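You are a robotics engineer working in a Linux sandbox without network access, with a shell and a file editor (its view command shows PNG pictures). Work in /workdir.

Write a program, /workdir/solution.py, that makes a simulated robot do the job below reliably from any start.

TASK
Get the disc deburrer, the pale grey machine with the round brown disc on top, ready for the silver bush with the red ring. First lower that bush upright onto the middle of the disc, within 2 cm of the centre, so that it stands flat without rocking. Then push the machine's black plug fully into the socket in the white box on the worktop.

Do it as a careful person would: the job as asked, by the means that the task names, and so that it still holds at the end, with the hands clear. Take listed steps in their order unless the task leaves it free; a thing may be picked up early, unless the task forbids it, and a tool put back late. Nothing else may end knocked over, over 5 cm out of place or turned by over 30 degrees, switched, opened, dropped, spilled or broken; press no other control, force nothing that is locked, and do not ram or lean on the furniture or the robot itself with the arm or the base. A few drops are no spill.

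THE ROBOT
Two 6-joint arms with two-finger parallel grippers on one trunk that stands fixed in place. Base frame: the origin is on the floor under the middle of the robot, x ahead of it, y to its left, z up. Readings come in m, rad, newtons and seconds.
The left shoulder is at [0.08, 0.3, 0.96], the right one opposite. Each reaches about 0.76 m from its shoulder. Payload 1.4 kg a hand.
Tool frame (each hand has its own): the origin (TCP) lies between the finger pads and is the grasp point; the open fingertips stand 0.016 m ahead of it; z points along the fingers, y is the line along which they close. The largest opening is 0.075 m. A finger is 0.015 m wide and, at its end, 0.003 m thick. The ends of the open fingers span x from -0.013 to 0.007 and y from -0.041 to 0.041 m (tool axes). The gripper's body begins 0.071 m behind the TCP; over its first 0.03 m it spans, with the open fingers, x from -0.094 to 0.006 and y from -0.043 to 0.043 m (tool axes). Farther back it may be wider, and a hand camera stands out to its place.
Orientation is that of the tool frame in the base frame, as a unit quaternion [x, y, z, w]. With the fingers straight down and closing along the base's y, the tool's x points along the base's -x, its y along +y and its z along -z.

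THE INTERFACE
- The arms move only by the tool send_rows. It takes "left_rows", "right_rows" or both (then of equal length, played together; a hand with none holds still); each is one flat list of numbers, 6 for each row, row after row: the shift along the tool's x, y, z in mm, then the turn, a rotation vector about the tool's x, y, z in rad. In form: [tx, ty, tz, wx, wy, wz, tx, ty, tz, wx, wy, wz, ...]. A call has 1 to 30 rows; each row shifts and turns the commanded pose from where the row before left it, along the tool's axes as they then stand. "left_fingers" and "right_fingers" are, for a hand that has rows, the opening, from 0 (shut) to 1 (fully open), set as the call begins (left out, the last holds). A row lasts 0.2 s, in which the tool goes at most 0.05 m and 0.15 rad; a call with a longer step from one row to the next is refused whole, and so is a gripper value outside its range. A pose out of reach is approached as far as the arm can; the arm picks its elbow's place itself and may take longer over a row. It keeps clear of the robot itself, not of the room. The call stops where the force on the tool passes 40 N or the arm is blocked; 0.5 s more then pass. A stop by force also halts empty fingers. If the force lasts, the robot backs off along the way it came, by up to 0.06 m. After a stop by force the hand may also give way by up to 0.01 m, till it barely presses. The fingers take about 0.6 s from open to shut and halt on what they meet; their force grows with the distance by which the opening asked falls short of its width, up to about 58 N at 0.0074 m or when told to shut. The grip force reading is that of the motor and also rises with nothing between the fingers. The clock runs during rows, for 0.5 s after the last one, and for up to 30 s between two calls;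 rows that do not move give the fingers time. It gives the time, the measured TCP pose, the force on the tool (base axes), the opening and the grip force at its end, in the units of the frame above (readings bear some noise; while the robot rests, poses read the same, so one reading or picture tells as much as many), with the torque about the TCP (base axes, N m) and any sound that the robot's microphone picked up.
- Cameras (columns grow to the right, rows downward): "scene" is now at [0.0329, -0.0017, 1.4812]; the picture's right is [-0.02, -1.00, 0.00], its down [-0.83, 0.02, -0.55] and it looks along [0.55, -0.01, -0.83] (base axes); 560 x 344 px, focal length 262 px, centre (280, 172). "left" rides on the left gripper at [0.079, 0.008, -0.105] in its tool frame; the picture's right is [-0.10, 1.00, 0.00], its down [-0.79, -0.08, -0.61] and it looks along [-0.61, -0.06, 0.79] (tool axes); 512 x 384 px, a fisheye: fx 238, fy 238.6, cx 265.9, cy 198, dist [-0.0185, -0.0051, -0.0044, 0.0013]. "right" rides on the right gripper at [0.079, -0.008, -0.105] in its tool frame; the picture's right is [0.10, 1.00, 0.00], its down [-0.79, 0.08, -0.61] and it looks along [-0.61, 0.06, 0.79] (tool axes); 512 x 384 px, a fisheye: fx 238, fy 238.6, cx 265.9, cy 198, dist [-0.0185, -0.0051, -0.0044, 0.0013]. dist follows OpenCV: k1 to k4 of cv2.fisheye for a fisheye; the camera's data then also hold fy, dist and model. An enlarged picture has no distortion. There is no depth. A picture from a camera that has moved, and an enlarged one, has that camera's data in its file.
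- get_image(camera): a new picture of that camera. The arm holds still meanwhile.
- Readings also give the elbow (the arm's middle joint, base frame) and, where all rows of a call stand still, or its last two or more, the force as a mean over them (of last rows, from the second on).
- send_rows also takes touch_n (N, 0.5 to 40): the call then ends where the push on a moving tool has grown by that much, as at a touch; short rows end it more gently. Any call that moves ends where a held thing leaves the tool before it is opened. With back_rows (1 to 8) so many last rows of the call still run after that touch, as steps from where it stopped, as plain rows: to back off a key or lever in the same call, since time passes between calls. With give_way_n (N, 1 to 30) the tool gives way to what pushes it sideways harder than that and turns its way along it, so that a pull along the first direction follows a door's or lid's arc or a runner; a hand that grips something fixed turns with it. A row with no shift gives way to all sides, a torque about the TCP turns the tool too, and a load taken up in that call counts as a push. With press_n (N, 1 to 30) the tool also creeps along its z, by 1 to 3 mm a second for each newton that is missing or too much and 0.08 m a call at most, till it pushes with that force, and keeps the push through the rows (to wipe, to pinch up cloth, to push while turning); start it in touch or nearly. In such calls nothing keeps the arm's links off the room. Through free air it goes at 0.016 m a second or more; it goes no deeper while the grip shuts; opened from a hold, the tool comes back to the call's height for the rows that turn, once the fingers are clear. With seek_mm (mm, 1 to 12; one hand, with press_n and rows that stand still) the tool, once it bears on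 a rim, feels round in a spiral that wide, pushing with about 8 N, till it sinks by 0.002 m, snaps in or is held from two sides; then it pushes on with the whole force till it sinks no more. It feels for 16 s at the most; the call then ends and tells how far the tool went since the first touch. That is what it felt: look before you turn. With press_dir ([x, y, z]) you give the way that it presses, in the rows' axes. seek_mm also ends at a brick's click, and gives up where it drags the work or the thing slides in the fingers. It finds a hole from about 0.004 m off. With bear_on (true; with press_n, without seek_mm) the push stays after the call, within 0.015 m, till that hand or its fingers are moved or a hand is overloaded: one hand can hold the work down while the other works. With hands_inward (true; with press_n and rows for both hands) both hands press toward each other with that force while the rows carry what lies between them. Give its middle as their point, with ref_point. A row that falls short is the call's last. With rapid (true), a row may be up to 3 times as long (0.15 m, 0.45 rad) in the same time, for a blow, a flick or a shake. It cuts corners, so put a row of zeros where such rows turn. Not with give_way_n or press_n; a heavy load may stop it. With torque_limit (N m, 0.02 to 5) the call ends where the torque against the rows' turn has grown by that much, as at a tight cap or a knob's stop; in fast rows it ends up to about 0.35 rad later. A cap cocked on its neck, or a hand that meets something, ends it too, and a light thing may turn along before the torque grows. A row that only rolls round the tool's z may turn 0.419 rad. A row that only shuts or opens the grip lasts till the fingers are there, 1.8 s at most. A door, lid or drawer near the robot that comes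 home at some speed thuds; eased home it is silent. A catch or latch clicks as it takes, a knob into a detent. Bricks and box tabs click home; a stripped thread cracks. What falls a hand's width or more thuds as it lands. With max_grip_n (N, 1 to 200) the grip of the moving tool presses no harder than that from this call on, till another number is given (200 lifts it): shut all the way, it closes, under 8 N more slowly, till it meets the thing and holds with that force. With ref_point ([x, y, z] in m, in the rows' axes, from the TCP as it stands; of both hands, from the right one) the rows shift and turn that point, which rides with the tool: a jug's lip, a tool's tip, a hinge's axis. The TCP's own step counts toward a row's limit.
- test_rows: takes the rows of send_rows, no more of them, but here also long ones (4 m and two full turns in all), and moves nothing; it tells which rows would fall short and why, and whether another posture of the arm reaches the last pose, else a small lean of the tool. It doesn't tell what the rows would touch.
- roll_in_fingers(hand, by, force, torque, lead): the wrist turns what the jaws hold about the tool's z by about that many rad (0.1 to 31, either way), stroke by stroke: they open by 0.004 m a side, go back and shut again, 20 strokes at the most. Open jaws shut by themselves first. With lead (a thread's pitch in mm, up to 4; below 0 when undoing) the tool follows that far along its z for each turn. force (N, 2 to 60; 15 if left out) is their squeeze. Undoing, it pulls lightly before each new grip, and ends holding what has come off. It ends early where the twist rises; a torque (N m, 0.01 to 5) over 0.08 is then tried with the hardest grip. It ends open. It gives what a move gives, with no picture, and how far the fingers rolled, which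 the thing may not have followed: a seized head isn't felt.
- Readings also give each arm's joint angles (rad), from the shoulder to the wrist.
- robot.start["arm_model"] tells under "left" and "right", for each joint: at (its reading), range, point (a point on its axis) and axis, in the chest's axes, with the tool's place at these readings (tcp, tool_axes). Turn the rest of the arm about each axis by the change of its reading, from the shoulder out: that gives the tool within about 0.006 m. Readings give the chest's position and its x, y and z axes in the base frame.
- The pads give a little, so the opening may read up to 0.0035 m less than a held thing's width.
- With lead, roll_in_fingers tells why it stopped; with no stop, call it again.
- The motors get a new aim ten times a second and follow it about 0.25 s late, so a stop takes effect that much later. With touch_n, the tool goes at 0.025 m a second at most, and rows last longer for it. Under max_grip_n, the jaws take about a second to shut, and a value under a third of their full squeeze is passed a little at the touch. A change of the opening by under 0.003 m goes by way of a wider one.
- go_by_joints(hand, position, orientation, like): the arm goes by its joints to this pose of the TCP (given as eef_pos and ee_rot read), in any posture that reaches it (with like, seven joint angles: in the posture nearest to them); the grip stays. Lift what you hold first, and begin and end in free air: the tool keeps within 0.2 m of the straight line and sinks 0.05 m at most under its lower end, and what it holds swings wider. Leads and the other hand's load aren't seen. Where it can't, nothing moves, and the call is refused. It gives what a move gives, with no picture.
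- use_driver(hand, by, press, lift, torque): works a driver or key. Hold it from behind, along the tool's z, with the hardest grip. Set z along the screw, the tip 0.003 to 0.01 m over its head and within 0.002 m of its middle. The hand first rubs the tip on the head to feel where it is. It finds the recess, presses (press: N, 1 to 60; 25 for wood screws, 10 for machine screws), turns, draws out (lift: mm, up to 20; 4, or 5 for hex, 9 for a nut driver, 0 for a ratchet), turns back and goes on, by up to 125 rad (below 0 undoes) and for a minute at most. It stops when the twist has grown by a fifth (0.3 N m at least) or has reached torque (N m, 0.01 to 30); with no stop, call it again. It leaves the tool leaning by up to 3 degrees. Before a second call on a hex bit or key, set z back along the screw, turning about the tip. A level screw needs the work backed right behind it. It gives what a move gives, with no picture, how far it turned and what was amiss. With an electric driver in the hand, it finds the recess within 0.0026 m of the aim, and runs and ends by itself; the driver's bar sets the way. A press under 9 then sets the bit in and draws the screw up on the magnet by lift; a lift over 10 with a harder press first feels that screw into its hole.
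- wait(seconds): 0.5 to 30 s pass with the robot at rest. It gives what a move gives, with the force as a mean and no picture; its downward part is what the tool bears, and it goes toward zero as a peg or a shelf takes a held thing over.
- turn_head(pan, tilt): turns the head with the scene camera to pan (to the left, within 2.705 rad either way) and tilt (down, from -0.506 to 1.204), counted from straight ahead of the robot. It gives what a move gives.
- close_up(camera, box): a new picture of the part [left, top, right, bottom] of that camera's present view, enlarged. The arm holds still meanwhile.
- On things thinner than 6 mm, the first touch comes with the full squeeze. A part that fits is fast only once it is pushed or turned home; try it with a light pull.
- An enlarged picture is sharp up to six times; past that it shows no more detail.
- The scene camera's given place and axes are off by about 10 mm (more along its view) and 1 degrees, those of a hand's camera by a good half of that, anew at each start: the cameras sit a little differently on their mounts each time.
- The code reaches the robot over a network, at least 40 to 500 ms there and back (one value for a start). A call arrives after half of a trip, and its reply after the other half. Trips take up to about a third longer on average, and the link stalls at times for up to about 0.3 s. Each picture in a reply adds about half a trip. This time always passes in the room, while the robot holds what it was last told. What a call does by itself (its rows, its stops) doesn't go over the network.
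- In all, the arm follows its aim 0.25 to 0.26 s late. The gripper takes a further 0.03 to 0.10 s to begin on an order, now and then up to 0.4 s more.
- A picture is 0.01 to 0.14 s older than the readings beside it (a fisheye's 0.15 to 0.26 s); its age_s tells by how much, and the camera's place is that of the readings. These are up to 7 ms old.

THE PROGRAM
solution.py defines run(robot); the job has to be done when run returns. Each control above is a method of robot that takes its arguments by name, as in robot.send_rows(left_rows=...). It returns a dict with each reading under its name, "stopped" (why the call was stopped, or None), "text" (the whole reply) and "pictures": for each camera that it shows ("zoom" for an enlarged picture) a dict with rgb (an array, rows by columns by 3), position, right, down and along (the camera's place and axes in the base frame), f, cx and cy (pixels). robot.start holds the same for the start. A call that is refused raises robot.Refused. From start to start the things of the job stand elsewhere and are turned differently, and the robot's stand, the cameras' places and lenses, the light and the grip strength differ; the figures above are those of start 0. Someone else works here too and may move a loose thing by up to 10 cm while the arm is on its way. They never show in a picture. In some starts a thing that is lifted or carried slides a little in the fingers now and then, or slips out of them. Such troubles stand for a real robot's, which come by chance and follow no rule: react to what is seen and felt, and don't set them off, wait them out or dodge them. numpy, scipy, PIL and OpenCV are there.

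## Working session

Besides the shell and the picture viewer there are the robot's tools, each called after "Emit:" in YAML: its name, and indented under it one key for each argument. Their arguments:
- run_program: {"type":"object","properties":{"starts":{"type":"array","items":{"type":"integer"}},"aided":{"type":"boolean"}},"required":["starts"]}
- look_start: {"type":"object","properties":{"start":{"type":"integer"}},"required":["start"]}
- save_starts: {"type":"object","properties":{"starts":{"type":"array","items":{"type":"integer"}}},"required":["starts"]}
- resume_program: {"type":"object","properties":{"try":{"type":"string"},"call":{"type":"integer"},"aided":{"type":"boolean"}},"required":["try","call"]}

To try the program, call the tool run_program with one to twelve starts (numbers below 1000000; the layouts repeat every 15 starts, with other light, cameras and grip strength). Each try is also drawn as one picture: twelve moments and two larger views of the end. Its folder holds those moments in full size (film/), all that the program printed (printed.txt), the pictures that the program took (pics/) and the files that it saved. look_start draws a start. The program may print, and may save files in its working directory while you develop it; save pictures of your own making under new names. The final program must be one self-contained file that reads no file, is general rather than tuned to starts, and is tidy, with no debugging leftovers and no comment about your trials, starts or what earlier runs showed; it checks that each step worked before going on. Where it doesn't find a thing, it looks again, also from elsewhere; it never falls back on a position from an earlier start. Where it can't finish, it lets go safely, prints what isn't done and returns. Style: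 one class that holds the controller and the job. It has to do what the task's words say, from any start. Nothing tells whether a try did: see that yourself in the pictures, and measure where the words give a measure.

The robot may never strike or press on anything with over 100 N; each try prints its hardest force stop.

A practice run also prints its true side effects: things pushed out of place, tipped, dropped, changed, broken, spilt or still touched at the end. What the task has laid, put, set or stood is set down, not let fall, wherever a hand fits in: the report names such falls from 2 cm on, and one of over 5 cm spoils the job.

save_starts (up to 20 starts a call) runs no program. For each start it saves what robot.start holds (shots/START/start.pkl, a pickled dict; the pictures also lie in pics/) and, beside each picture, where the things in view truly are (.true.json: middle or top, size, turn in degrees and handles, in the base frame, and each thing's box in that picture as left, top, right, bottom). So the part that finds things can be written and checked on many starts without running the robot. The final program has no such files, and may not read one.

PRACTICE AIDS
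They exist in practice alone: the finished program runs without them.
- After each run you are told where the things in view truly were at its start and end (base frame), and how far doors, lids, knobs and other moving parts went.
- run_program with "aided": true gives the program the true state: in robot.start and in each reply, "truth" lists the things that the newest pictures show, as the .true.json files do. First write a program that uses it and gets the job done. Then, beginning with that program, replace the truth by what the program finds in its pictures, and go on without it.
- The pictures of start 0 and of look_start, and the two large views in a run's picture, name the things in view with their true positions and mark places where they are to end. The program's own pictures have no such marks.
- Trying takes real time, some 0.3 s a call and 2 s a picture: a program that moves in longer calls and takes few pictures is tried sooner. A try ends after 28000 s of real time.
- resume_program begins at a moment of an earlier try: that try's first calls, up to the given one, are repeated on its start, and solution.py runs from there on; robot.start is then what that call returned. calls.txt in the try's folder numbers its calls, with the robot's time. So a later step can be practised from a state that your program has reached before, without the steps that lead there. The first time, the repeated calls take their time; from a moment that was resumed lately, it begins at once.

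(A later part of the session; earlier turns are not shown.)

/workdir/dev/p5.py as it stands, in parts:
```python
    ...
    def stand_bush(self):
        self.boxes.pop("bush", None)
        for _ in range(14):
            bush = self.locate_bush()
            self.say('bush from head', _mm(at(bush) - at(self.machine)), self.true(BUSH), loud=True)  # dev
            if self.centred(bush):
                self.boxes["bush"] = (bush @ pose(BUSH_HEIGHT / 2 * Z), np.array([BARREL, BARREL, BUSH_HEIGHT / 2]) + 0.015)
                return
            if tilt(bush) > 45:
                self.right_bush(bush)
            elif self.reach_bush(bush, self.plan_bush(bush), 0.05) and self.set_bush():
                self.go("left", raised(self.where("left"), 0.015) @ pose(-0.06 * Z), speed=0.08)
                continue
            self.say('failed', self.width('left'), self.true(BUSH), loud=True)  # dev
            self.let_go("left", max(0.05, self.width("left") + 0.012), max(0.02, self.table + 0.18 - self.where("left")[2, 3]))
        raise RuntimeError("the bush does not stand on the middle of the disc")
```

```bash
cd /workdir/dev; head -c 29000 p6.py
```

```text
    # ------------------------------------------------------------ seeing the plug

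    def socket_bearings(self, margin=0.012):
        corners = apply(self.socket, grid((-0.042, 0.042), (-0.042, 0.042), [0]))
        cam = self.hand_view("right", corners, margin)
        cam["screens"] += [cuboid(self.plug, PLUG + 0.002), *self.screens("case")]
        socket = self.bearings("right", cam, find_socket, self.socket, 0.45)
        if socket is not None:
            self.white["right"] = plate_colour(cam, socket)
        return socket is not None

    def plug_views(self, point, span, wide=0.15):
        """Pictures of a point from the right hand and from the head."""
        hand, head, H = self.hand_view("right", point, span), self.head_view(point, wide), self.lever("right", point)[:3]
        hand.update(dull=dullness(hand, self.white["right"]), doubt=H @ self.doubt["right"] @ H.T)
        head.update(dull=dullness(head, self.white["scene"]), screens=hand_solids(self.where("right"), self.width("right")))
        for cam in (hand, head):
            cam["screens"] += self.screens("socket", "case")
        return hand, head

    def plug_in(self, cams, guesses, sigma, trust, least):
        """Take the plug's pose from the best fit to both pictures, and correct the hand's pose by it. Tells whether it shows."""
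        found = find_plug(cams, guesses, sigma, self.plug, trust)[0]
        self.tell(found)  # dev
        if found["score"] < 0.42 or found["worth"] < least:
            return False
        self.plug, self.unsure = found["pose"], found["unsure"]
        share = np.linalg.solve(cams[0]["doubt"] + sightline(cams[0], self.plug), found["shifts"][0])
        self.fault["right"] -= self.doubt["right"] @ self.lever("right", at(self.plug))[:3].T @ share
        return True

    def plug_poses(self, span, step, leans):
        """Poses near the plug's last one: on the worktop with each range of lean, on the socket's box, and in the socket."""
        places, turns = self.surface(at(self.plug), span, step), about(Z, np.arange(0, 180, 15))
        low, plate = places[places[:, 2] < self.table + 0.01], places[np.abs(places[:, 2] - self.socket[2, 3]) < 0.001]
        for lean in leans:
            yield resting(low, leanings(*lean)[:, None] @ turns)
        yield resting(plate, leanings(*leans[0])[:, None] @ turns)
        yield self.seat(np.arange(0, 0.02, 0.002))

    def plug_candidates(self, cam):
        """The best few fits to one picture, anywhere that the cord reaches."""
        groups = self.plug_poses(0.1, 0.004, [(0, 0), (10, 40), (40, 66), (66, 100)])
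        guesses = sum((plug_guesses(cam, poses, 6) for poses in groups), [])
        return [found for found in find_plug([cam], guesses, spread((0.005, 0.005, 0.002), 8), self.plug, 0)[:10] if found["score"]]

    def locate_plug(self):
        """Search for the plug with the hand aside: in the picture of one camera, and for the distance in that of the other."""
        centre = at(self.socket) + [0.06, -0.01, 0]
        for place, azimuth, first in (([-0.03, -0.14, 0.11], 60, 1), ([0.03, -0.13, 0.11], 75, 0), ([-0.08, -0.1, 0.14], 35, 0),
                                      ([0.0, -0.18, 0.07], 65, 1)):
            self.go("right", self.reachable("right", hand_pose(at(self.socket) + place, azimuth, 45), margin=0.25))
            self.tag = 'aside'  # dev
            if not self.socket_bearings(0.05):
                self.plug = self.seat(0.01)       # it may be hiding the holes
                continue
            self.plug = pose(centre)
            self.tag = 'head'  # dev
            wide = self.plug_views(centre, 0.11, 0.3)[first]
            fits = self.plug_candidates(wide)
            if fits:
                self.tell(fits[0])  # dev
                self.tag = 'head2'  # dev
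                cams = self.plug_views(at(fits[0]["pose"]), 0.07, 0.2)
                guesses = [found["pose"] for found in fits] + deepened(wide, cams[1 - first], fits, 0.06)
                if self.plug_in(cams, guesses, spread(0.005, 8), 0, 15):
                    self.draped = draped_side(cams[1], self.plug) * (tilt(self.plug) < 15)
                    return
        raise RuntimeError("the plug is not to be seen")

    def plug_at_hand(self, span):
        """Look for the plug near its last place."""
        self.socket_bearings()
        cams, offsets = self.plug_views(at(self.plug), 0.035 + span), np.arange(-0.008, 0.009, 0.002)
        near = moved(self.plug, grid(offsets, offsets) @ cams[0]["pose"][:3, :2].T)
        guesses = sum((plug_guesses(cams[0], poses, 6) for poses in [near, *self.plug_poses(span, 0.004, [(0, 45)])]), [])
        return self.plug_in(cams, guesses, spread(0.002, 6), 6, 9)

    def plug_shift(self):
        """How far the plug between the open fingers is from where it should be, if one picture shows that clearly."""
        cam, offsets = self.hand_view("right", at(self.plug), 0.05), np.arange(-0.009, 0.01, 0.0015)
        cam.update(dull=dullness(cam, self.white["right"]), screens=cam["screens"] + self.screens("socket", "case"))
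        self.snap(cam, 'at')  # dev
        guesses = plug_guesses(cam, moved(self.plug, grid(offsets, offsets, offsets)), 4, [0]) + [self.plug]
        found = max((fit([cam], plug_outline, P, spread(0.006, 2), 0.003, self.plug, 0.0003) for P in guesses), key=merit)
        return at(found["pose"]) + found["shifts"][0] - at(self.plug) if found["score"] > 0.6 else np.zeros(3)

    def plug_in_fingers(self):
        """Find how the plug lies in the fingers. It is most apt to have swung between them."""
        self.plug = self.where("right") @ self.plug_held
        self.socket_bearings()
        here, held = self.where("right"), moved(self.plug_held, -self.plug_held[1, 3] * Y)
        offsets, swings, skews = np.arange(-0.012, 0.013, 0.003), np.radians(np.arange(-30, 31, 10)), np.radians([-14, 0, 14])
        poses = here @ moved(held, grid(offsets, [-0.002, 0.002], offsets)[:, None], grid(skews, swings, skews)).reshape(-1, 4, 4)
        self.plug = here @ self.plug_held
        cams = self.plug_views(at(self.plug) - 0.005 * Z, 0.045)
        if not (self.holds_plug() and self.plug_in(cams, sum((plug_guesses(cam, poses, 8, [0]) for cam in cams), []), spread(0.004, 5), 7, 11)):
            return False
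        self.say('held', _mm(twist(self.plug_held, inv(self.where("right")) @ self.plug)), self.width('right'))  # dev
        self.plug_held = inv(self.where("right")) @ self.plug
        return True

    def pins(self, known=()):
        """Where the plug's pins end, from the middle of the socket, given that they end at zero on the known axes."""
        tips, known = apply(self.plug, -PINS * Z) - at(self.socket), list(known)
        return tips - self.unsure[:, known] @ inv(self.unsure[np.ix_(known, known)]) @ tips[known]

    def sunk(self):
        """How deep the pins are in the socket."""
        shift = self.pins((0, 1)) - self.pins()
        agrees = shift @ inv(self.unsure + 0.0012 ** 2 * np.eye(3)) @ shift < 12
        return -self.pins((0, 1))[2] * (agrees and tilt(self.plug) < 18 and abs(self.cord_heading(self.plug)) < 15)

    # ------------------------------------------------------------ planning a grip on the plug

    def cord_heading(self, plug):
        """How far a plug is turned from its seat, counted the way that does not wind the cord round it."""
        return (heading(-levelled(plug)[..., :3, 1] @ axes(self.socket)) + 140) % 360 - 140

    def seat(self, depth=0.0):
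        """The plug's pose on the middle of the socket, with the cord leaving to the back and the pins so deep."""
        return self.socket @ pose(np.multiply.outer(PINS - depth, Z), about(Z, 90))

    def ledges(self):
        """Poses in which the plug can be left for a new grip, and what speaks against each. Its pins hook over the worktop's edge
        against the cord's pull, best when it lies square to the edge with its nose hanging down."""
        along, spin, droop = grid((0.07, 0.086), (-8, 2, 14), (6, 26)).T
        edge = pose(np.outer(along, X) + [0, self.edge, -0.039], about(Z, 180 + spin) @ about(-X, droop))
        return self.socket @ edge @ pose(np.outer(0.007 + 0.00028 * droop, Y) + PLUG[2] * Z), ((spin + 3) / 13) ** 2 + (26 - droop) / 20

    def misfit(self, plugs, held, degrees):
        """What speaks against giving a plug that is held like this these poses: how far askew it has to be, want of room,
        and a hand that would have to turn the wrong way round."""
        hands = self.reachable("right", plugs @ inv(held), apply(held, -PINS * Z))
        askew = twist(plugs, hands @ held) / spread(0.005, degrees)
        azimuth = azimuth_of(hands) + self.cord_heading(self.plug) - self.cord_heading(plugs)
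        return (askew ** 2).sum(-1) + self.crowding(hands, breadth(held) + 0.004) + 50 * (np.abs(azimuth) > 180)

    def seating(self, held):
        """A cord that is draped against the way that the plug has to turn would wind round a finger."""
        return self.misfit(self.seat(0.006), held, (7, 7, 4)) + 10 * (self.draped * self.cord_heading(self.plug_stood) > 90)

    def resting(self, held):
        ledges, cost = self.ledges()
        return self.misfit(ledges[:, None], held, 12) + cost[:, None]

    def plan_plug(self):
        """Choose a grip that the hand can take where the plug is, and keep into the socket or else to the worktop's edge.
        The fingers may come a little askew: the plug turns to them as they shut. Gives the hand's pose and its opening."""
        (grips, kind, cost), self.plug_stood = plug_grips(self.draped), self.plug
        use = (self.plug @ grips)[:, 2, 2] < -0.1
        grips, kind, cost = grips[use], kind[use], cost[use]
        lean = np.degrees(np.arctan2(-grips[:, 2, 0], -grips[:, 2, 2]))
        direct = self.seating(inv(grips)) + ((lean - 35) / np.where(lean > 35, 24, 60)) ** 2
        sequel = np.minimum(direct, self.resting(inv(grips)).min(0) + self.detour)
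        k, yaw, roll = grid(np.flatnonzero(sequel < sequel.min() + 12), np.arange(-18, 19, 6), np.arange(-15, 16, 5)).T
        swivel, rolled = np.array(GRIPS)[kind[k], :2].T
        later = sequel[k] + (yaw / np.where(swivel % 180 == 0, 18, np.where(swivel % 90 == 0, 12, 1))) ** 2
        later += (roll / np.where((swivel % 90 == 0) & (rolled == 0), 16, 9)) ** 2
        use = np.argsort(later + cost[k])[:30000]
        k, later = k[use], later[use]
        skews = pose(0 * Z, about(Z, yaw[use]) @ turn(np.radians(roll[use])[:, None] * (about(Z, swivel[use]) @ Y)))
        hands = self.plug @ skews @ grips[k]
        for margin, slack in ((0.07, 0.04), (0.25, 0.09)):
            later += (norm(twist(hands, self.reachable("right", hands, margin=margin)), axis=1) / slack) ** 2
        later += 0.2 * norm(twist(self.where("right"), hands)[:, 3:], axis=1) + self.repetition(hands)
        later += np.exp((heading(at(self.plug) - at(self.machine)) + 15 - azimuth_of(hands)) / 8)     # or its camera swings at the bush
        use = np.argsort(later + cost[k] + np.sqrt(self.crowding(hands, breadth(inv(hands) @ self.plug) + 0.008)))[:300]
        shifts, spare = pose(grid(np.arange(-0.006, 0.007, 0.002), [0], np.arange(-0.004, 0.005, 0.002))), np.arange(0.007, 0.021, 0.003)
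        hands, k = hands[use, None] @ shifts, k[use]
        pads = np.array([pad_cost(inv(self.plug) @ hand, GRIPS[n], self.draped) for hand, n in zip(hands, kind[k])])
        openings = np.minimum(breadth(inv(hands) @ self.plug)[..., None] + spare, FULL)
        total = (later[use, None] + pads + (norm(at(shifts), axis=1) / 0.015) ** 2)[..., None] + 2 * np.exp(-spare / 0.005)
        total += self.crowding(hands[:, :, None], openings)
        best = np.unravel_index(total.argmin(), total.shape)
        grip, self.plug_held = hands[best[:2]], inv(grips[k[best[0]]] @ shifts[best[1]])
        slants = np.linspace(0, 0.6, 7)
        ways = unit(Z - grip[:3, 1] * grip[2, 1]) + np.outer(slants, np.cross(Z, grip[:3, 1]))
        path = moved(grip, np.geomspace(0.005, 0.06, 6)[:, None, None] * ways)
        hindrance = self.crowding(path, openings[best]) + snag_cost(inv(self.plug) @ path, GRIPS[kind[k[best[0]]]], self.draped)
        self.way_in = ways[np.argmin(hindrance.sum(0) + slants)]
        n = k[best[0]]; sk = np.degrees(twist(inv(self.plug_held), inv(self.plug) @ grip)[3:]); self.say('plan e %.0f kind %s lean %.0f yaw %.0f roll %.0f az %.0f open %.0f slant %.1f gap %.1f pads %.1f %s %.1f cost %.2f' % (self.cord_heading(self.plug), GRIPS[kind[n]][:2], lean[n], sk[2], sk[:2] @ (about(Z, GRIPS[kind[n]][0]) @ Y)[:2], (heading(grip[:3, 1]) + 90) % 360 - 180, openings[best] * 1000, norm(self.way_in[:2]), 1000 * clearance(grip, openings[best], self.boxes.values()), pads[best[:2]], 'seat' if direct[n] == sequel[n] else 'ledge', sequel[n], total.min()), _mm(at(inv(self.plug_held))), loud=True)  # dev
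        return grip, openings[best]

    # ------------------------------------------------------------ the plug (right hand)

    def before(self, grip, way, margin):
        """The pose so far short of a grip on the plug."""
        return self.reachable("right", moved(grip, way * self.way_in), margin=margin)

    def take_plug(self):
        """Grip and lift the plug. Tells whether the fingers hold it."""
        grip, opening = self.plan_plug()
        for _ in range(3):
            here, planned, hover = self.where("right"), grip, self.before(grip, 0.05, 0.25)
            above = moved(here, max(0, hover[2, 3] - here[2, 3]) * Z)
            self.go("right", self.reachable("right", above, margin=0.25), hover, opening=opening)
            self.settle("right", hover, (0.003, 0.003, 0.006), 2)
            self.tag = 'hover'  # dev
            if not self.plug_at_hand(0.024):
                return False
            grip, opening = self.plan_plug()
            if norm(twist(planned, grip) / spread(0.02, 20)) < 1:
                break
        self.tried.append(grip)
        self.fingers("right", opening)
        self.settle("right", self.before(grip, 0.025, 0.18), (0.002, 0.002, 0.004), 3)
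        self.plug_stood = self.plug
        self.tag = 'low'  # dev
        if not self.plug_at_hand(0.008) or norm(twist(self.plug_stood, self.plug) / spread(0.01, 15)) > 1:
            return False
        grip = moved(grip, at(self.plug) - at(self.plug_stood))
        self.settle("right", self.before(grip, 0.012, 0.1), (0.0015, 0.0015, 0.004), 4)
        for look in (True, False):
            self.settle("right", self.before(grip, 0, 0.05), (0.0015, 0.0015, 0.002), 6)
            self.say('at', _mm(at(self.where("right")) - at(grip)), self.true(), loud=True)  # dev
            if norm(at(self.where("right")) - at(grip)) > 0.006:
                return False
            shift = self.plug_shift() if look else np.zeros(3)
            if not 0.0025 < norm(shift) < 0.012:
                break
            self.say('shift', _mm(shift), loud=True)  # dev
            grip = moved(grip, shift)
        self.fingers("right", 0)
        self.say('width %.1f for %.1f' % (1000 * self.width("right"), 1000 * breadth(self.plug_held)), self.true(), loud=True)  # dev
        if not self.holds_plug():
            return False
        self.tag = 'lifted'  # dev
        self.go("right", self.before(grip, 0.05, 0.2), speed=0.06)
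        self.plug_in_fingers()
        return self.holds_plug()

    def holds_plug(self):
        return 0.03 < self.width("right") < 0.061

    def holding(self, plug):
        """The hand's pose that gives the held plug this pose, or as nearly as the arm can."""
        return self.reachable("right", plug @ inv(self.plug_held), apply(self.plug_held, -PINS * Z), 0.08)

    def aloft(self, plug):
        """A pose of the plug above this one, where the cord hangs free of the socket's box and is not yet taut."""
        plug = moved(plug, (self.socket[2, 3] + PINS + 0.035 - plug[2, 3]) * Z)
        cord = apply(plug, -0.033 * Y) - apply(self.machine, CORD_ROOT)
        return moved(plug, -unit(cord) * max(0, norm(cord) - CORD))

    def hold_at(self, goal, within, tries):
        """Bring the held plug's pins to a pose."""
        self.settle("right", self.holding(goal), within, tries, apply(self.plug_held, -PINS * Z), 0.06)

    def carry_plug(self, goal, way):
        """Take the held plug up, round and across, and down along a way to a little short of a pose."""
        start, end = self.where("right") @ self.plug_held, moved(goal, 0.02 * way)
        share, spin = np.linspace(0, 1, 4), self.cord_heading(goal) - self.cord_heading(start)
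        path = pose(at(start) + np.outer(share ** 2, at(goal) + 0.05 * way - at(start)), about(Z, share * spin) @ axes(levelled(start)))
        self.go("right", *[self.holding(self.aloft(P)) for P in path], self.holding(end), speed=0.1)
        if self.holds_plug():
            self.hold_at(moved(goal, 0.012 * way), (0.003, 0.003, 0.005), 3)

    def put_plug(self):
        """Put the held plug into the socket, or else down: at the worktop's edge for a better grip, or where it stood."""
        direct, rests = self.seating(self.plug_held[None])[0], self.resting(self.plug_held[None])[:, 0]
        self.say('seating %.2f resting %.2f' % (direct, rests.min()), loud=True)  # dev
        if direct < min(10, rests.min() + self.detour + 1):
            self.carry_plug(self.seat(), Z)
            self.tag = 'over'  # dev
            if self.plug_in_fingers() and self.insert():
                return
        if self.holds_plug():
            rests, self.detour = self.resting(self.plug_held[None])[:, 0], self.detour + 3
            goal, way = (self.ledges()[0][rests.argmin()], unit(Z - 0.3 * self.socket[:3, 1])) if rests.min() < 8 else (self.plug_stood, self.way_in)
            self.carry_plug(goal, way)
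            self.tag = 'ledge'  # dev
            self.plug_in_fingers()
            self.hold_at(moved(goal, 0.002 * Z), (0.003, 0.003, 0.003), 3)
            self.say('stand', self.true(), loud=True)  # dev

    def push(self):
        """Press the held plug down, with a little twist to and fro unless the arm is at full stretch; ease off and look.
        Tells whether it is still held."""
        if self.exert("right", -10, speed=0.05) and self.joints("right")[2] > 0.65:
            pins = pose(apply(self.read("right") @ self.plug_held, -PINS * Z))
            self.glide("right", pins @ pose(0 * Z, about(Z, np.array([5, -5, 0]))) @ inv(pins) @ self.aim["right"], 0.05)
        self.ease("right")
        self.tag = 'pushed'  # dev
        seen = self.plug_in_fingers()
        if seen and self.sunk() < 0.0015:       # the pins stand on the plate, which tells how far off they are
            self.plug_held = inv(self.where("right")) @ moved(self.plug, self.pins([2]) - self.pins())
        self.say('pushed', _mm(self.pins()), 'sunk %.1f' % (1000 * self.sunk()), 'elbow %.2f' % self.joints('right')[2], self.true(), loud=True)  # dev
        return seen

    def insert(self):
        """Lower the pins onto the holes and push; where they miss, draw them over the plate toward the holes.
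        Tells whether they are in."""
        for _ in range(3):
            self.hold_at(moved(self.seat(), 0.005 * Z), (0.0015, 0.0015, 0.003), 4)
            self.tag = 'aim'  # dev
            if not (self.plug_in_fingers() or self.plug_in_fingers()):
                return False
            self.hold_at(moved(self.seat(), 0.003 * Z), (0.001, 0.001, 0.003), 5)
            self.say('aimed', _mm(apply(self.where('right') @ self.plug_held, -PINS * Z) - at(self.socket)), self.true(), loud=True)  # dev
            self.glide("right", [moved(self.aim["right"], -0.005 * Z)], 0.02)
            self.exert("right", -4, speed=0.05)
            for _ in range(4):
                self.hold_at(self.seat(), 0.0015, 6)
                self.say('slid', _mm(apply(self.where('right') @ self.plug_held, -PINS * Z) - at(self.socket)), self.true(), loud=True)  # dev
                if not self.push() or 0.0015 < self.sunk() < 0.004 and not self.push():
                    return False
                if self.sunk() > 0.003:
                    return True
            self.exert("right", 0)
            self.glide("right", [moved(self.aim["right"], 0.006 * Z)], 0.03)
        return False

    def press_home(self, force):
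        """Push on the plug's back with the shut fingertips, gently at first and then briefly with this force."""
        tip, top = np.array([0.005, 0, 0.016]), apply(self.seat(self.sunk()), 0.012 * Z)
        azimuth, lean = grid(np.arange(-20, 41, 5), np.arange(10, 60, 5)).T
        poses = hand_pose(top, azimuth, lean) @ pose(-tip)
        goal = poses[np.argmin(self.strain("right", poses, 0.0) + (lean / 70) ** 2)]
        self.go("right", moved(goal, 0.025 * Z), speed=0.08, opening=0)
        self.settle("right", moved(goal, 0.01 * Z), (0.003, 0.003, 0.005), 2, tip)
        self.socket_bearings()
        self.settle("right", moved(goal, 0.003 * Z), (0.0015, 0.0015, 0.004), 4, tip)
        self.glide("right", [moved(self.aim["right"], -0.006 * Z)], 0.03)
        if self.exert("right", -8) and self.exert("right", -16):
            self.say('tip', _mm(apply(self.where('right'), tip) - at(self.socket)), self.true(), loud=True)  # dev
            if (np.abs(apply(self.where("right"), tip) - at(self.socket)) < (0.011, 0.011, 0.037)).all():
                self.exert("right", -force, speed=0.24)
            self.say('pressed', self.now['right_ft_force'], _mm(apply(self.where('right'), tip) - at(self.socket)), self.true(), loud=True)  # dev
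        self.force["right"] = 0.0
        self.go("right", self.reachable("right", moved(goal, 0.04 * Z)), speed=0.2)
        if norm(at(self.aim["right"]) - at(self.read("right"))) > 0.025:       # the robot has dropped some of the lead by itself
            self.aim["right"] = self.read("right")

    def step_back(self):
        """Let go of the plug, rise clear of it and see where it is."""
        self.fingers("right", min(FULL, max(0.05, self.width("right") + 0.014)))
        self.say('open', self.true(), loud=True)  # dev
        self.force["right"], here, seated = 0.0, self.where("right"), self.sunk() > 0.002
        self.go("right", self.reachable("right", raised(here, max(0.01, self.socket[2, 3] + 0.075 - here[2, 3])), margin=0.2), speed=0.1)
        if seated:
            self.go("right", self.reachable("right", hand_pose(at(self.socket) + [-0.01, 0, 0.08], 10, 35), margin=0.2), speed=0.1, opening=0.06)
            self.tag = 'left'  # dev
        if not (seated and self.plug_at_hand(0.008) and self.sunk() > 0.002):
            self.locate_plug()

    def plug_up(self):
        self.locate_plug()
        forces = [42, 38, 32]
        for _ in range(14):
            if self.sunk() > 0.002 and forces:
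                self.press_home(forces.pop())
            elif self.take_plug():
                self.put_plug()
            self.step_back()
            self.say('sunk %.1f' % (1000 * self.sunk()), self.true(), loud=True)  # dev
            if self.sunk() > (0.015 if self.snapped else 0.018):
                self.say('DONE', self.true(), loud=True)  # dev
                return
        raise RuntimeError("the plug is not in its socket")

    # ------------------------------------------------------------ the job

    def work(self):
        self.survey()
        self.calibrate("left", 1)
        self.stand_bush()
        self.done.add("bush")
        self.park("left")
        self.calibrate("right", -1)
        self.plug_up()
        self.done.add("plug")
        self.park("right")
        if not self.centred(self.bush_from_head()):
            self.say('bush again', loud=True)  # dev
            self.done.remove("bush")
            self.stand_bush()
            self.done.add("bush")
            self.park("left")

    def withdraw(self):
        """Set down what a hand still holds, and take the hands clear."""
        for hand in self.arm:
            self.aim[hand], self.force[hand] = self.read(hand), 0.0
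            if self.now[hand + "_gripper_force"] > 10 and self.width(hand) > 0.015:
                self.glide(hand, [moved(self.aim[hand], (self.table - self.where(hand)[2, 3]) * Z)], 0.025, touch_n=6)
                self.let_go(hand, FULL, 0.05)
            if self.boxes:
                self.park(hand)

    def run(self):
        try:
            self.work()
            print("The bush stands on the middle of the disc, and the plug is in its socket.")
        except Exception as trouble:
            steps = dict(bush="standing the bush on the disc", plug="pushing the plug into its socket")
            print(f"Stopped: {trouble}. Not done:", "; ".join(text for step, text in steps.items() if step not in self.done) or "the last check")
            with contextlib.suppress(self.robot.Refused):
                self.withdraw()


def run(robot):
    Job(robot).run()
```

```bash
cd /workdir/dev; tail -c +29001 p6.py; cat devtail.py; cat sm.sh
```

```text
# ================= dev only
import pickle as _pk, time as _tm
np.set_printoptions(precision=1, suppress=True, linewidth=170)
_LOG = []
BUSH = 'red-ringed short bush'
_PICS = []
def _mm(t): return np.round(t * [1000, 1000, 1000, 57.3, 57.3, 57.3][:len(t)], 1)
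_camera = camera
def camera(p):
    c = _camera(p); c['raw'] = p['rgb']; return c
_fit = fit
def _logged(name):
    f = globals()[name]
    def g(cams, *a, **k):
        r = f(cams, *a, **k)
        for n, cam in enumerate(cams if isinstance(cams, (list, tuple)) else [cams]):
            if not any(cam['raw'] is p for p in _PICS): _PICS.append(cam['raw'])
            o = r[0] if isinstance(r, list) else r
            if isinstance(r, list) and o['pose'] is not None: o = dict(o, pose=moved(o['pose'], o['shifts'][n]), joint=o['pose'])
            _LOG.append(dict(fn=name, pic=[cam['raw'] is p for p in _PICS].index(True), cam={k: cam[k] for k in ('pose', 'f', 'centre', 'screens', 'white', 'doubt') if k in cam}, view=n, white=dict(_JOB[0].white), views=len(cams) if isinstance(cams, (list, tuple)) else 1,
                         args=[x if not (isinstance(x, np.ndarray) and x.size > 200000) else None for x in a], kw=k, out=o, t=_JOB[0].now['time_s'], truth=_JOB[0].now.get('truth'), tag=_JOB[0].tag,
                         hand=(_JOB[0].where('right'), _JOB[0].width('right')), socket=getattr(_JOB[0], 'socket', None)))
        return r
    globals()[name] = g
for _n in ('find_socket', 'find_machine', 'find_bush', 'find_plug', 'find_held_plug'):
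    if _n in globals(): _logged(_n)
_JOB = [None]
class Dev(Job):
    tag = ''
    def __init__(s, robot):
        _JOB[0] = s; s.lines = []; s.moves = []; super().__init__(robot)
    def say(s, *a, loud=False):
        line = '%3d %5.1f ' % (s.robot.n, s.now['time_s']) + ' '.join(str(x) for x in a)
        s.lines.append(('*' if loud else ' ') + line)
        if loud and globals().get('LOUD'): print(line)
    def send(s, hand, aims, opening=None, **o):
        if s.now['time_s'] > globals().get('CAP', 1400): raise RuntimeError('dev time cap')
        ok = super().send(hand, aims, opening, **o)
        s.moves.append((hand, s.aim[hand], s.read(hand), s.where(hand), s.joints(hand), s.now[hand + '_ft_force'], s.width(hand), s.now['time_s']))
        if not ok or 'hear' in s.now['text'] or 'sound' in s.now['text']: s.say('SEND', hand, ok, str(s.now['stopped'])[:85], [l[:90] for l in s.now['text'].split('\n') if 'reach' in l or 'sound' in l or 'hear' in l], loud=True)
        return ok
    def settle(s, hand, goal, *a, **k):
        n = len(s.moves); ok = super().settle(hand, goal, *a, **k)
        s.say('settle', hand, '%.1f' % (1000 * ok), len(s.moves) - n, _mm(twist(goal, s.where(hand))), 'lead', _mm(twist(s.read(hand), s.aim[hand])))
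        return ok
    def bearings(s, hand, cam, finder, known, least):
        b = s.where(hand); ok = super().bearings(hand, cam, finder, known, least)
        s.say('bearings', hand, ok is not None, '%.2f %.2f' % (_LOG[-1]['out']['score'], _LOG[-1]['out']['shown']), _mm(twist(b, s.where(hand))))
        return ok
    def tell(s, found, tag=None):
        if found['score']:
            P = found['pose']
            s.say('plug %s %.2f %.2f w%.0f' % (tag or s.tag, found['score'], found['shown'], found.get('worth', 0)), _mm(apply(P, -0.0103 * Z) - at(s.socket)), 'yaw %.0f tilt %.0f' % (heading(P[:3, 0]), tilt(P)), s.true())
    def true(s, name='disc deburrer plug'):
        T = {t['name']: t for t in s.now.get('truth', [])}
        if name in T:
            ref = s.T0['socket' if 'plug' in name else 'abrasive disc']['centre']; t = T[name]
            return 'TRUE %s yaw %s tilt %s' % (np.round((np.array(t['centre']) - [ref[0], ref[1], 0.909 if 'plug' in name else 0.87]) * 1000), t.get('yaw'), t.get('tilt'))
        return ''
    def close_up(s, name, low, high, size):
        low, high = np.clip(low, 0, size - 20), np.clip(high, 20, size)
        r = s.robot.close_up(camera=name, box=[int(v) for v in np.r_[low, np.maximum(high, low + 20)]])
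        if 'truth' in r: s.now['truth'] = r['truth']
        return camera(r['pictures']['zoom'])
    def snap(s, cam, tag):
        _PICS.append(cam['raw']); _LOG.append(dict(fn='snap', pic=len(_PICS) - 1, cam={k: cam[k] for k in ('pose', 'f', 'centre', 'screens')}, args=[], kw={}, out=None, t=s.now['time_s'], truth=s.now.get('truth'), tag=tag))
    def dump(s):
        state = {k: v for k, v in s.__dict__.items() if k not in ('robot', 'now')}
        _pk.dump(dict(log=_LOG, pics=_PICS, state=state), open('log.pkl', 'wb'))
        open('lines.txt', 'w').write('\n'.join(s.lines) + '\n')
import copy as _cp
class _Counted:
    def __init__(s, robot): s.r = robot; s.n = 0; s.start = robot.start; s.Refused = robot.Refused; s.shots = {}
    def __getattr__(s, name):
        f = getattr(s.r, name)
        def g(**k):
            if _JOB[0] is not None:
                s.shots[s.n] = _cp.deepcopy({k: v for k, v in _JOB[0].__dict__.items() if k not in ('robot', 'now', 'lines', 'moves', 'wide', 'fisheye', 'calibrate', 'plan_plug', 'holds_plug')})
            s.n += 1
            return f(**k)
        return g
def run(robot):
    robot = _Counted(robot)
    if 'RESUME' in globals():
        old = _pk.load(open('/workdir/runs/%s/log.pkl' % RESUME[0], 'rb'))
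        job = Dev.__new__(Dev); job.__dict__.update(old['state']); job.__dict__.update(old['state'].get('shots', {}).get(RESUME[1], {}))
        job.robot, job.now, job.lines, job.moves = robot, dict(old['state'].get('last', {}), **robot.start), [], []; _JOB[0] = job; job.shots = None; job.last = None
        robot.n = RESUME[1]
    else:
        job = Dev(robot)
        job.T0 = {t['name']: t for t in robot.start.get('truth', [])}
    try:
        main(job)
    except RuntimeError as e:
        job.say('GAVE UP', e, loud=True); print(e)
    except Exception as e:
        import traceback; tb = traceback.extract_tb(e.__traceback__)
        job.say('CRASH', repr(e), [(t.name, t.lineno) for t in tb[-4:]], loud=True); print('CRASH', repr(e))
    finally:
        job.shots = robot.shots; job.last = {k: v for k, v in job.now.items() if k != 'pictures'}
        job.dump()
#!/bin/bash
# sm.sh RUN [starts] : loud lines
r=$1; shift; for d in $(if [ $# = 0 ]; then ls -dv /workdir/runs/${r}_start*; else for s in "$@"; do echo /workdir/runs/${r}_start$s; done; fi); do echo "== $(basename $d)"; grep '^\*' $d/lines.txt | sed -E 's/^\* *//; s/ +/ /g; s/\[ /[/g; s/\.0 / /g; s/\. / /g; s/\.\]/]/g; s/stopped in row [0-9]+ \([a-z]+ hand\): //; s/SEND //; s/TRUE/T/; s/^([0-9]+) [0-9.]+ /\1 /; s/ gap .* cost/ cost/; s/ \(hand on something outside\); the c//' | cut -c1-${W:-125}; done
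```

```bash
cd /workdir; for d in runs/07[4-9]_start*; do if grep -q 'bush from head' $d/lines.txt 2>/dev/null; then echo "== $d $(grep -E 'bush from head|plan bush|failed|GAVE' $d/lines.txt | sed -E 's/^\* *//; s/ +/ /g; s/\[ /[/g; s/np.float64//g; s/np.int64//g; s/bush from head/H/; s/TRUE.*//' | cut -c1-70 | head -5 | tr '\n' '|')"; fi; done | cut -c1-300 | tail -30
```

```text
== runs/076_start53 13 13.7 H [-59.6 132.8 -97.4] |13 13.7 plan bush 0.36 [(0.025), (-35), (55)]|53 72.1 H [0.5 -1.7 0.2] |
== runs/076_start54 13 17.4 H [-55.5 130.1 -96.4] |13 17.4 plan bush 0.47 [(0.025), (-30), (65)]|53 98.0 H [-1.6 0. -0. ] |
== runs/076_start55 13 13.5 H [-19.2 127.9 -97. ] |13 13.5 plan bush 1.01 [(0.025), (-30), (55)]|29 39.8 failed 0.0 |35 47.3 H [-21.9 139.2 -96.5] |35 47.3 plan bush 0.56 [(0.025), (-15), (50)]|
== runs/076_start56 13 14.2 H [-86.4 219.7 -97. ] |13 14.2 plan bush 0.33 [(0.025), (0), (55)]|35 46.5 failed 0.0 |41 53.0 H [-84.8 265.8 -80.3] |66 92.8 failed 0.0255 |
== runs/076_start58 13 16.4 H [-80.7 147.4 -95.7] |13 16.4 plan bush 0.42 [(0.025), (0), (65)]|53 95.6 H [-1.6 -1.4 -0.2] |
== runs/076_start59 13 17.7 H [-44.2 162.1 -97.9] |13 17.7 plan bush 0.72 [(0.025), (20), (60)]|56 110.4 H [-4.8 -4.1 -0.3] |
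== runs/077_start101 13 15.4 H [-85.4 220.4 -97. ] |13 15.4 plan bush 0.32 [(0.025), (0), (55)]|32 47.3 failed 0.0 |38 54.4 H [-77.3 240.5 -80.9] |60 91.8 failed 0.0469 |
== runs/077_start35 13 14.2 H [-83.7 121.2 -97.5] |13 14.2 plan bush 0.43 [(0.025), (-40), (60)]|55 84.5 H [-0.3 -0.5 0.1] |
== runs/077_start41 13 16.3 H [-81.9 222.8 -97.5] |13 16.3 plan bush 0.32 [(0.025), (0), (55)]|33 50.1 failed 0.0 |39 57.4 H [-87.7 226.3 -97.4] |39 57.4 plan bush 0.32 [(0.025), (0), (55)]|
== runs/077_start60 13 18.7 H [-81.5 126.8 -97.7] |13 18.7 plan bush 0.35 [(0.025), (-35), (50)]|30 53.3 failed 0.0 |36 61.6 H [-74.2 124.3 -97.6] |36 61.6 plan bush 0.37 [(0.025), (-50), (50)]|
== runs/077_start61 13 15.0 H [-87.7 147.2 -96.7] |13 15.0 plan bush 0.38 [(0.025), (0), (60)]|55 88.2 H [-12.7 2.4 -0.2] |
== runs/077_start65 13 15.9 H [-85.1 118.8 -97.2] |13 15.9 plan bush 0.42 [(0.025), (-40), (60)]|54 89.8 H [-2. 0.1 -0.3] |
== runs/077_start71 13 14.2 H [-79.3 225.3 -97. ] |13 14.2 plan bush 0.32 [(0.025), (0), (55)]|55 81.3 H [1. -1.2 0.3] |391 777.7 GAVE UP the plug is not to be seen|
== runs/077_start73 13 14.9 H [-76.9 150.3 -96.4] |13 14.9 plan bush 0.42 [(0.025), (0), (65)]|53 83.4 H [1.5 -1.8 0.1] |
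== runs/077_start74 13 18.0 H [-44.6 166. -97.3] |13 18.0 plan bush 0.4 [(0.025), (30), (45)]|53 102.0 H [-2. -1.3 0.1] |
== runs/077_start80 13 17.6 H [-84.4 121.3 -96.9] |13 17.6 plan bush 0.39 [(0.025), (-40), (60)]|58 100.9 H [-1.2 0.4 -0.1] |
== runs/077_start86 13 15.4 H [-88.3 218.6 -97.4] |13 15.4 plan bush 0.33 [(0.025), (0), (55)]|55 86.3 H [-0.1 -0.5 -0.5] |289 782.1 GAVE UP dev time cap|
== runs/077_start95 13 18.6 H [-85.3 119.3 -97. ] |13 18.6 plan bush 0.39 [(0.025), (-40), (60)]|54 100.8 H [-3.3 2.7 -0.2] |
== runs/079_start210 13 14.0 H [-85.9 122.5 -97.1] |13 14.0 plan bush 0.37 [(0.025), (-35), (55)]|35 49.7 failed 0.0 |41 59.8 H [1.6 -23.4 16.4] |63 109.7 failed 0.034 |
== runs/079_start211 13 15.7 H [-86. 150.9 -97.2] |13 15.7 plan bush 0.35 [(0.025), (0), (60)]|55 89.5 H [1.3 -0.2 0.3] |168 355.8 H [1.3 -0.3 0.3] |
== runs/079_start212 13 17.9 H [-37.1 121.3 -97.3] |13 17.9 plan bush 0.72 [(0.025), (-50), (55)]|53 93.2 H [-0.5 -3.1 -0. ] |162 367.9 H [-0.8 -3.1 0.1] |
== runs/079_start213 13 14.0 H [-75.9 161.6 -98.8] |13 14.0 plan bush 0.32 [(0.025), (0), (50)]|55 81.8 H [-2.2 -0.2 -0.6] |164 317.8 H [-2.4 -0.2 -0.5] |
== runs/079_start214 13 14.3 H [-82.1 147.5 -98.1] |13 14.3 plan bush 0.33 [(0.025), (0), (50)]|51 79.8 H [-6.4 4.8 -0.5] |154 301.8 H [-6.4 4.7 -0.5] |
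== runs/079_start217 13 16.1 H [-42.4 134.9 -96.6] |13 16.1 plan bush 0.47 [(0.025), (-20), (60)]|53 83.0 H [2.1 -1.8 -0.3] |235 517.5 H [2. -1.8 -0.1] |
== runs/079_start218 13 15.6 H [-60. 132.2 -97.7] |13 15.6 plan bush 0.36 [(0.025), (-40), (55)]|52 81.7 H [-2.9 1.1 0.2] |188 377.9 H [-2.9 1.1 0.2] |
== runs/079_start219 13 17.3 H [-59.8 128.3 -96.1] |13 17.3 plan bush 0.52 [(0.025), (-30), (65)]|51 95.8 H [0.1 0.3 -0.1] |151 344.3 H [0.1 0.2 -0.1] |
== runs/079_start220 13 13.7 H [-21.6 127. -96.7] |13 13.7 plan bush 1.14 [(0.025), (-30), (55)]|54 81.8 H [-6.3 4.5 -0.1] |154 289.6 H [-6.3 4.5 -0.1] |
== runs/079_start221 13 17.1 H [-77.6 224.7 -97. ] |13 17.1 plan bush 0.32 [(0.025), (0), (50)]|29 48.0 failed 0.0 |35 55.2 H [-80. 236. -79.6] |61 102.2 failed 0.0256 |
== runs/079_start222 13 14.6 H [-72.5 120.4 -97.2] |13 14.6 plan bush 0.42 [(0.025), (-55), (50)]|33 46.4 failed 0.0 |53 75.9 GAVE UP the bush is not to be seen|
== runs/079_start223 13 16.7 H [-79.4 146.7 -97.1] |13 16.7 plan bush 0.43 [(0.025), (0), (65)]|54 96.7 H [-1. -0.1 -0.5] |300 691.7 H [-1.1 -0.1 -0.4] |
```

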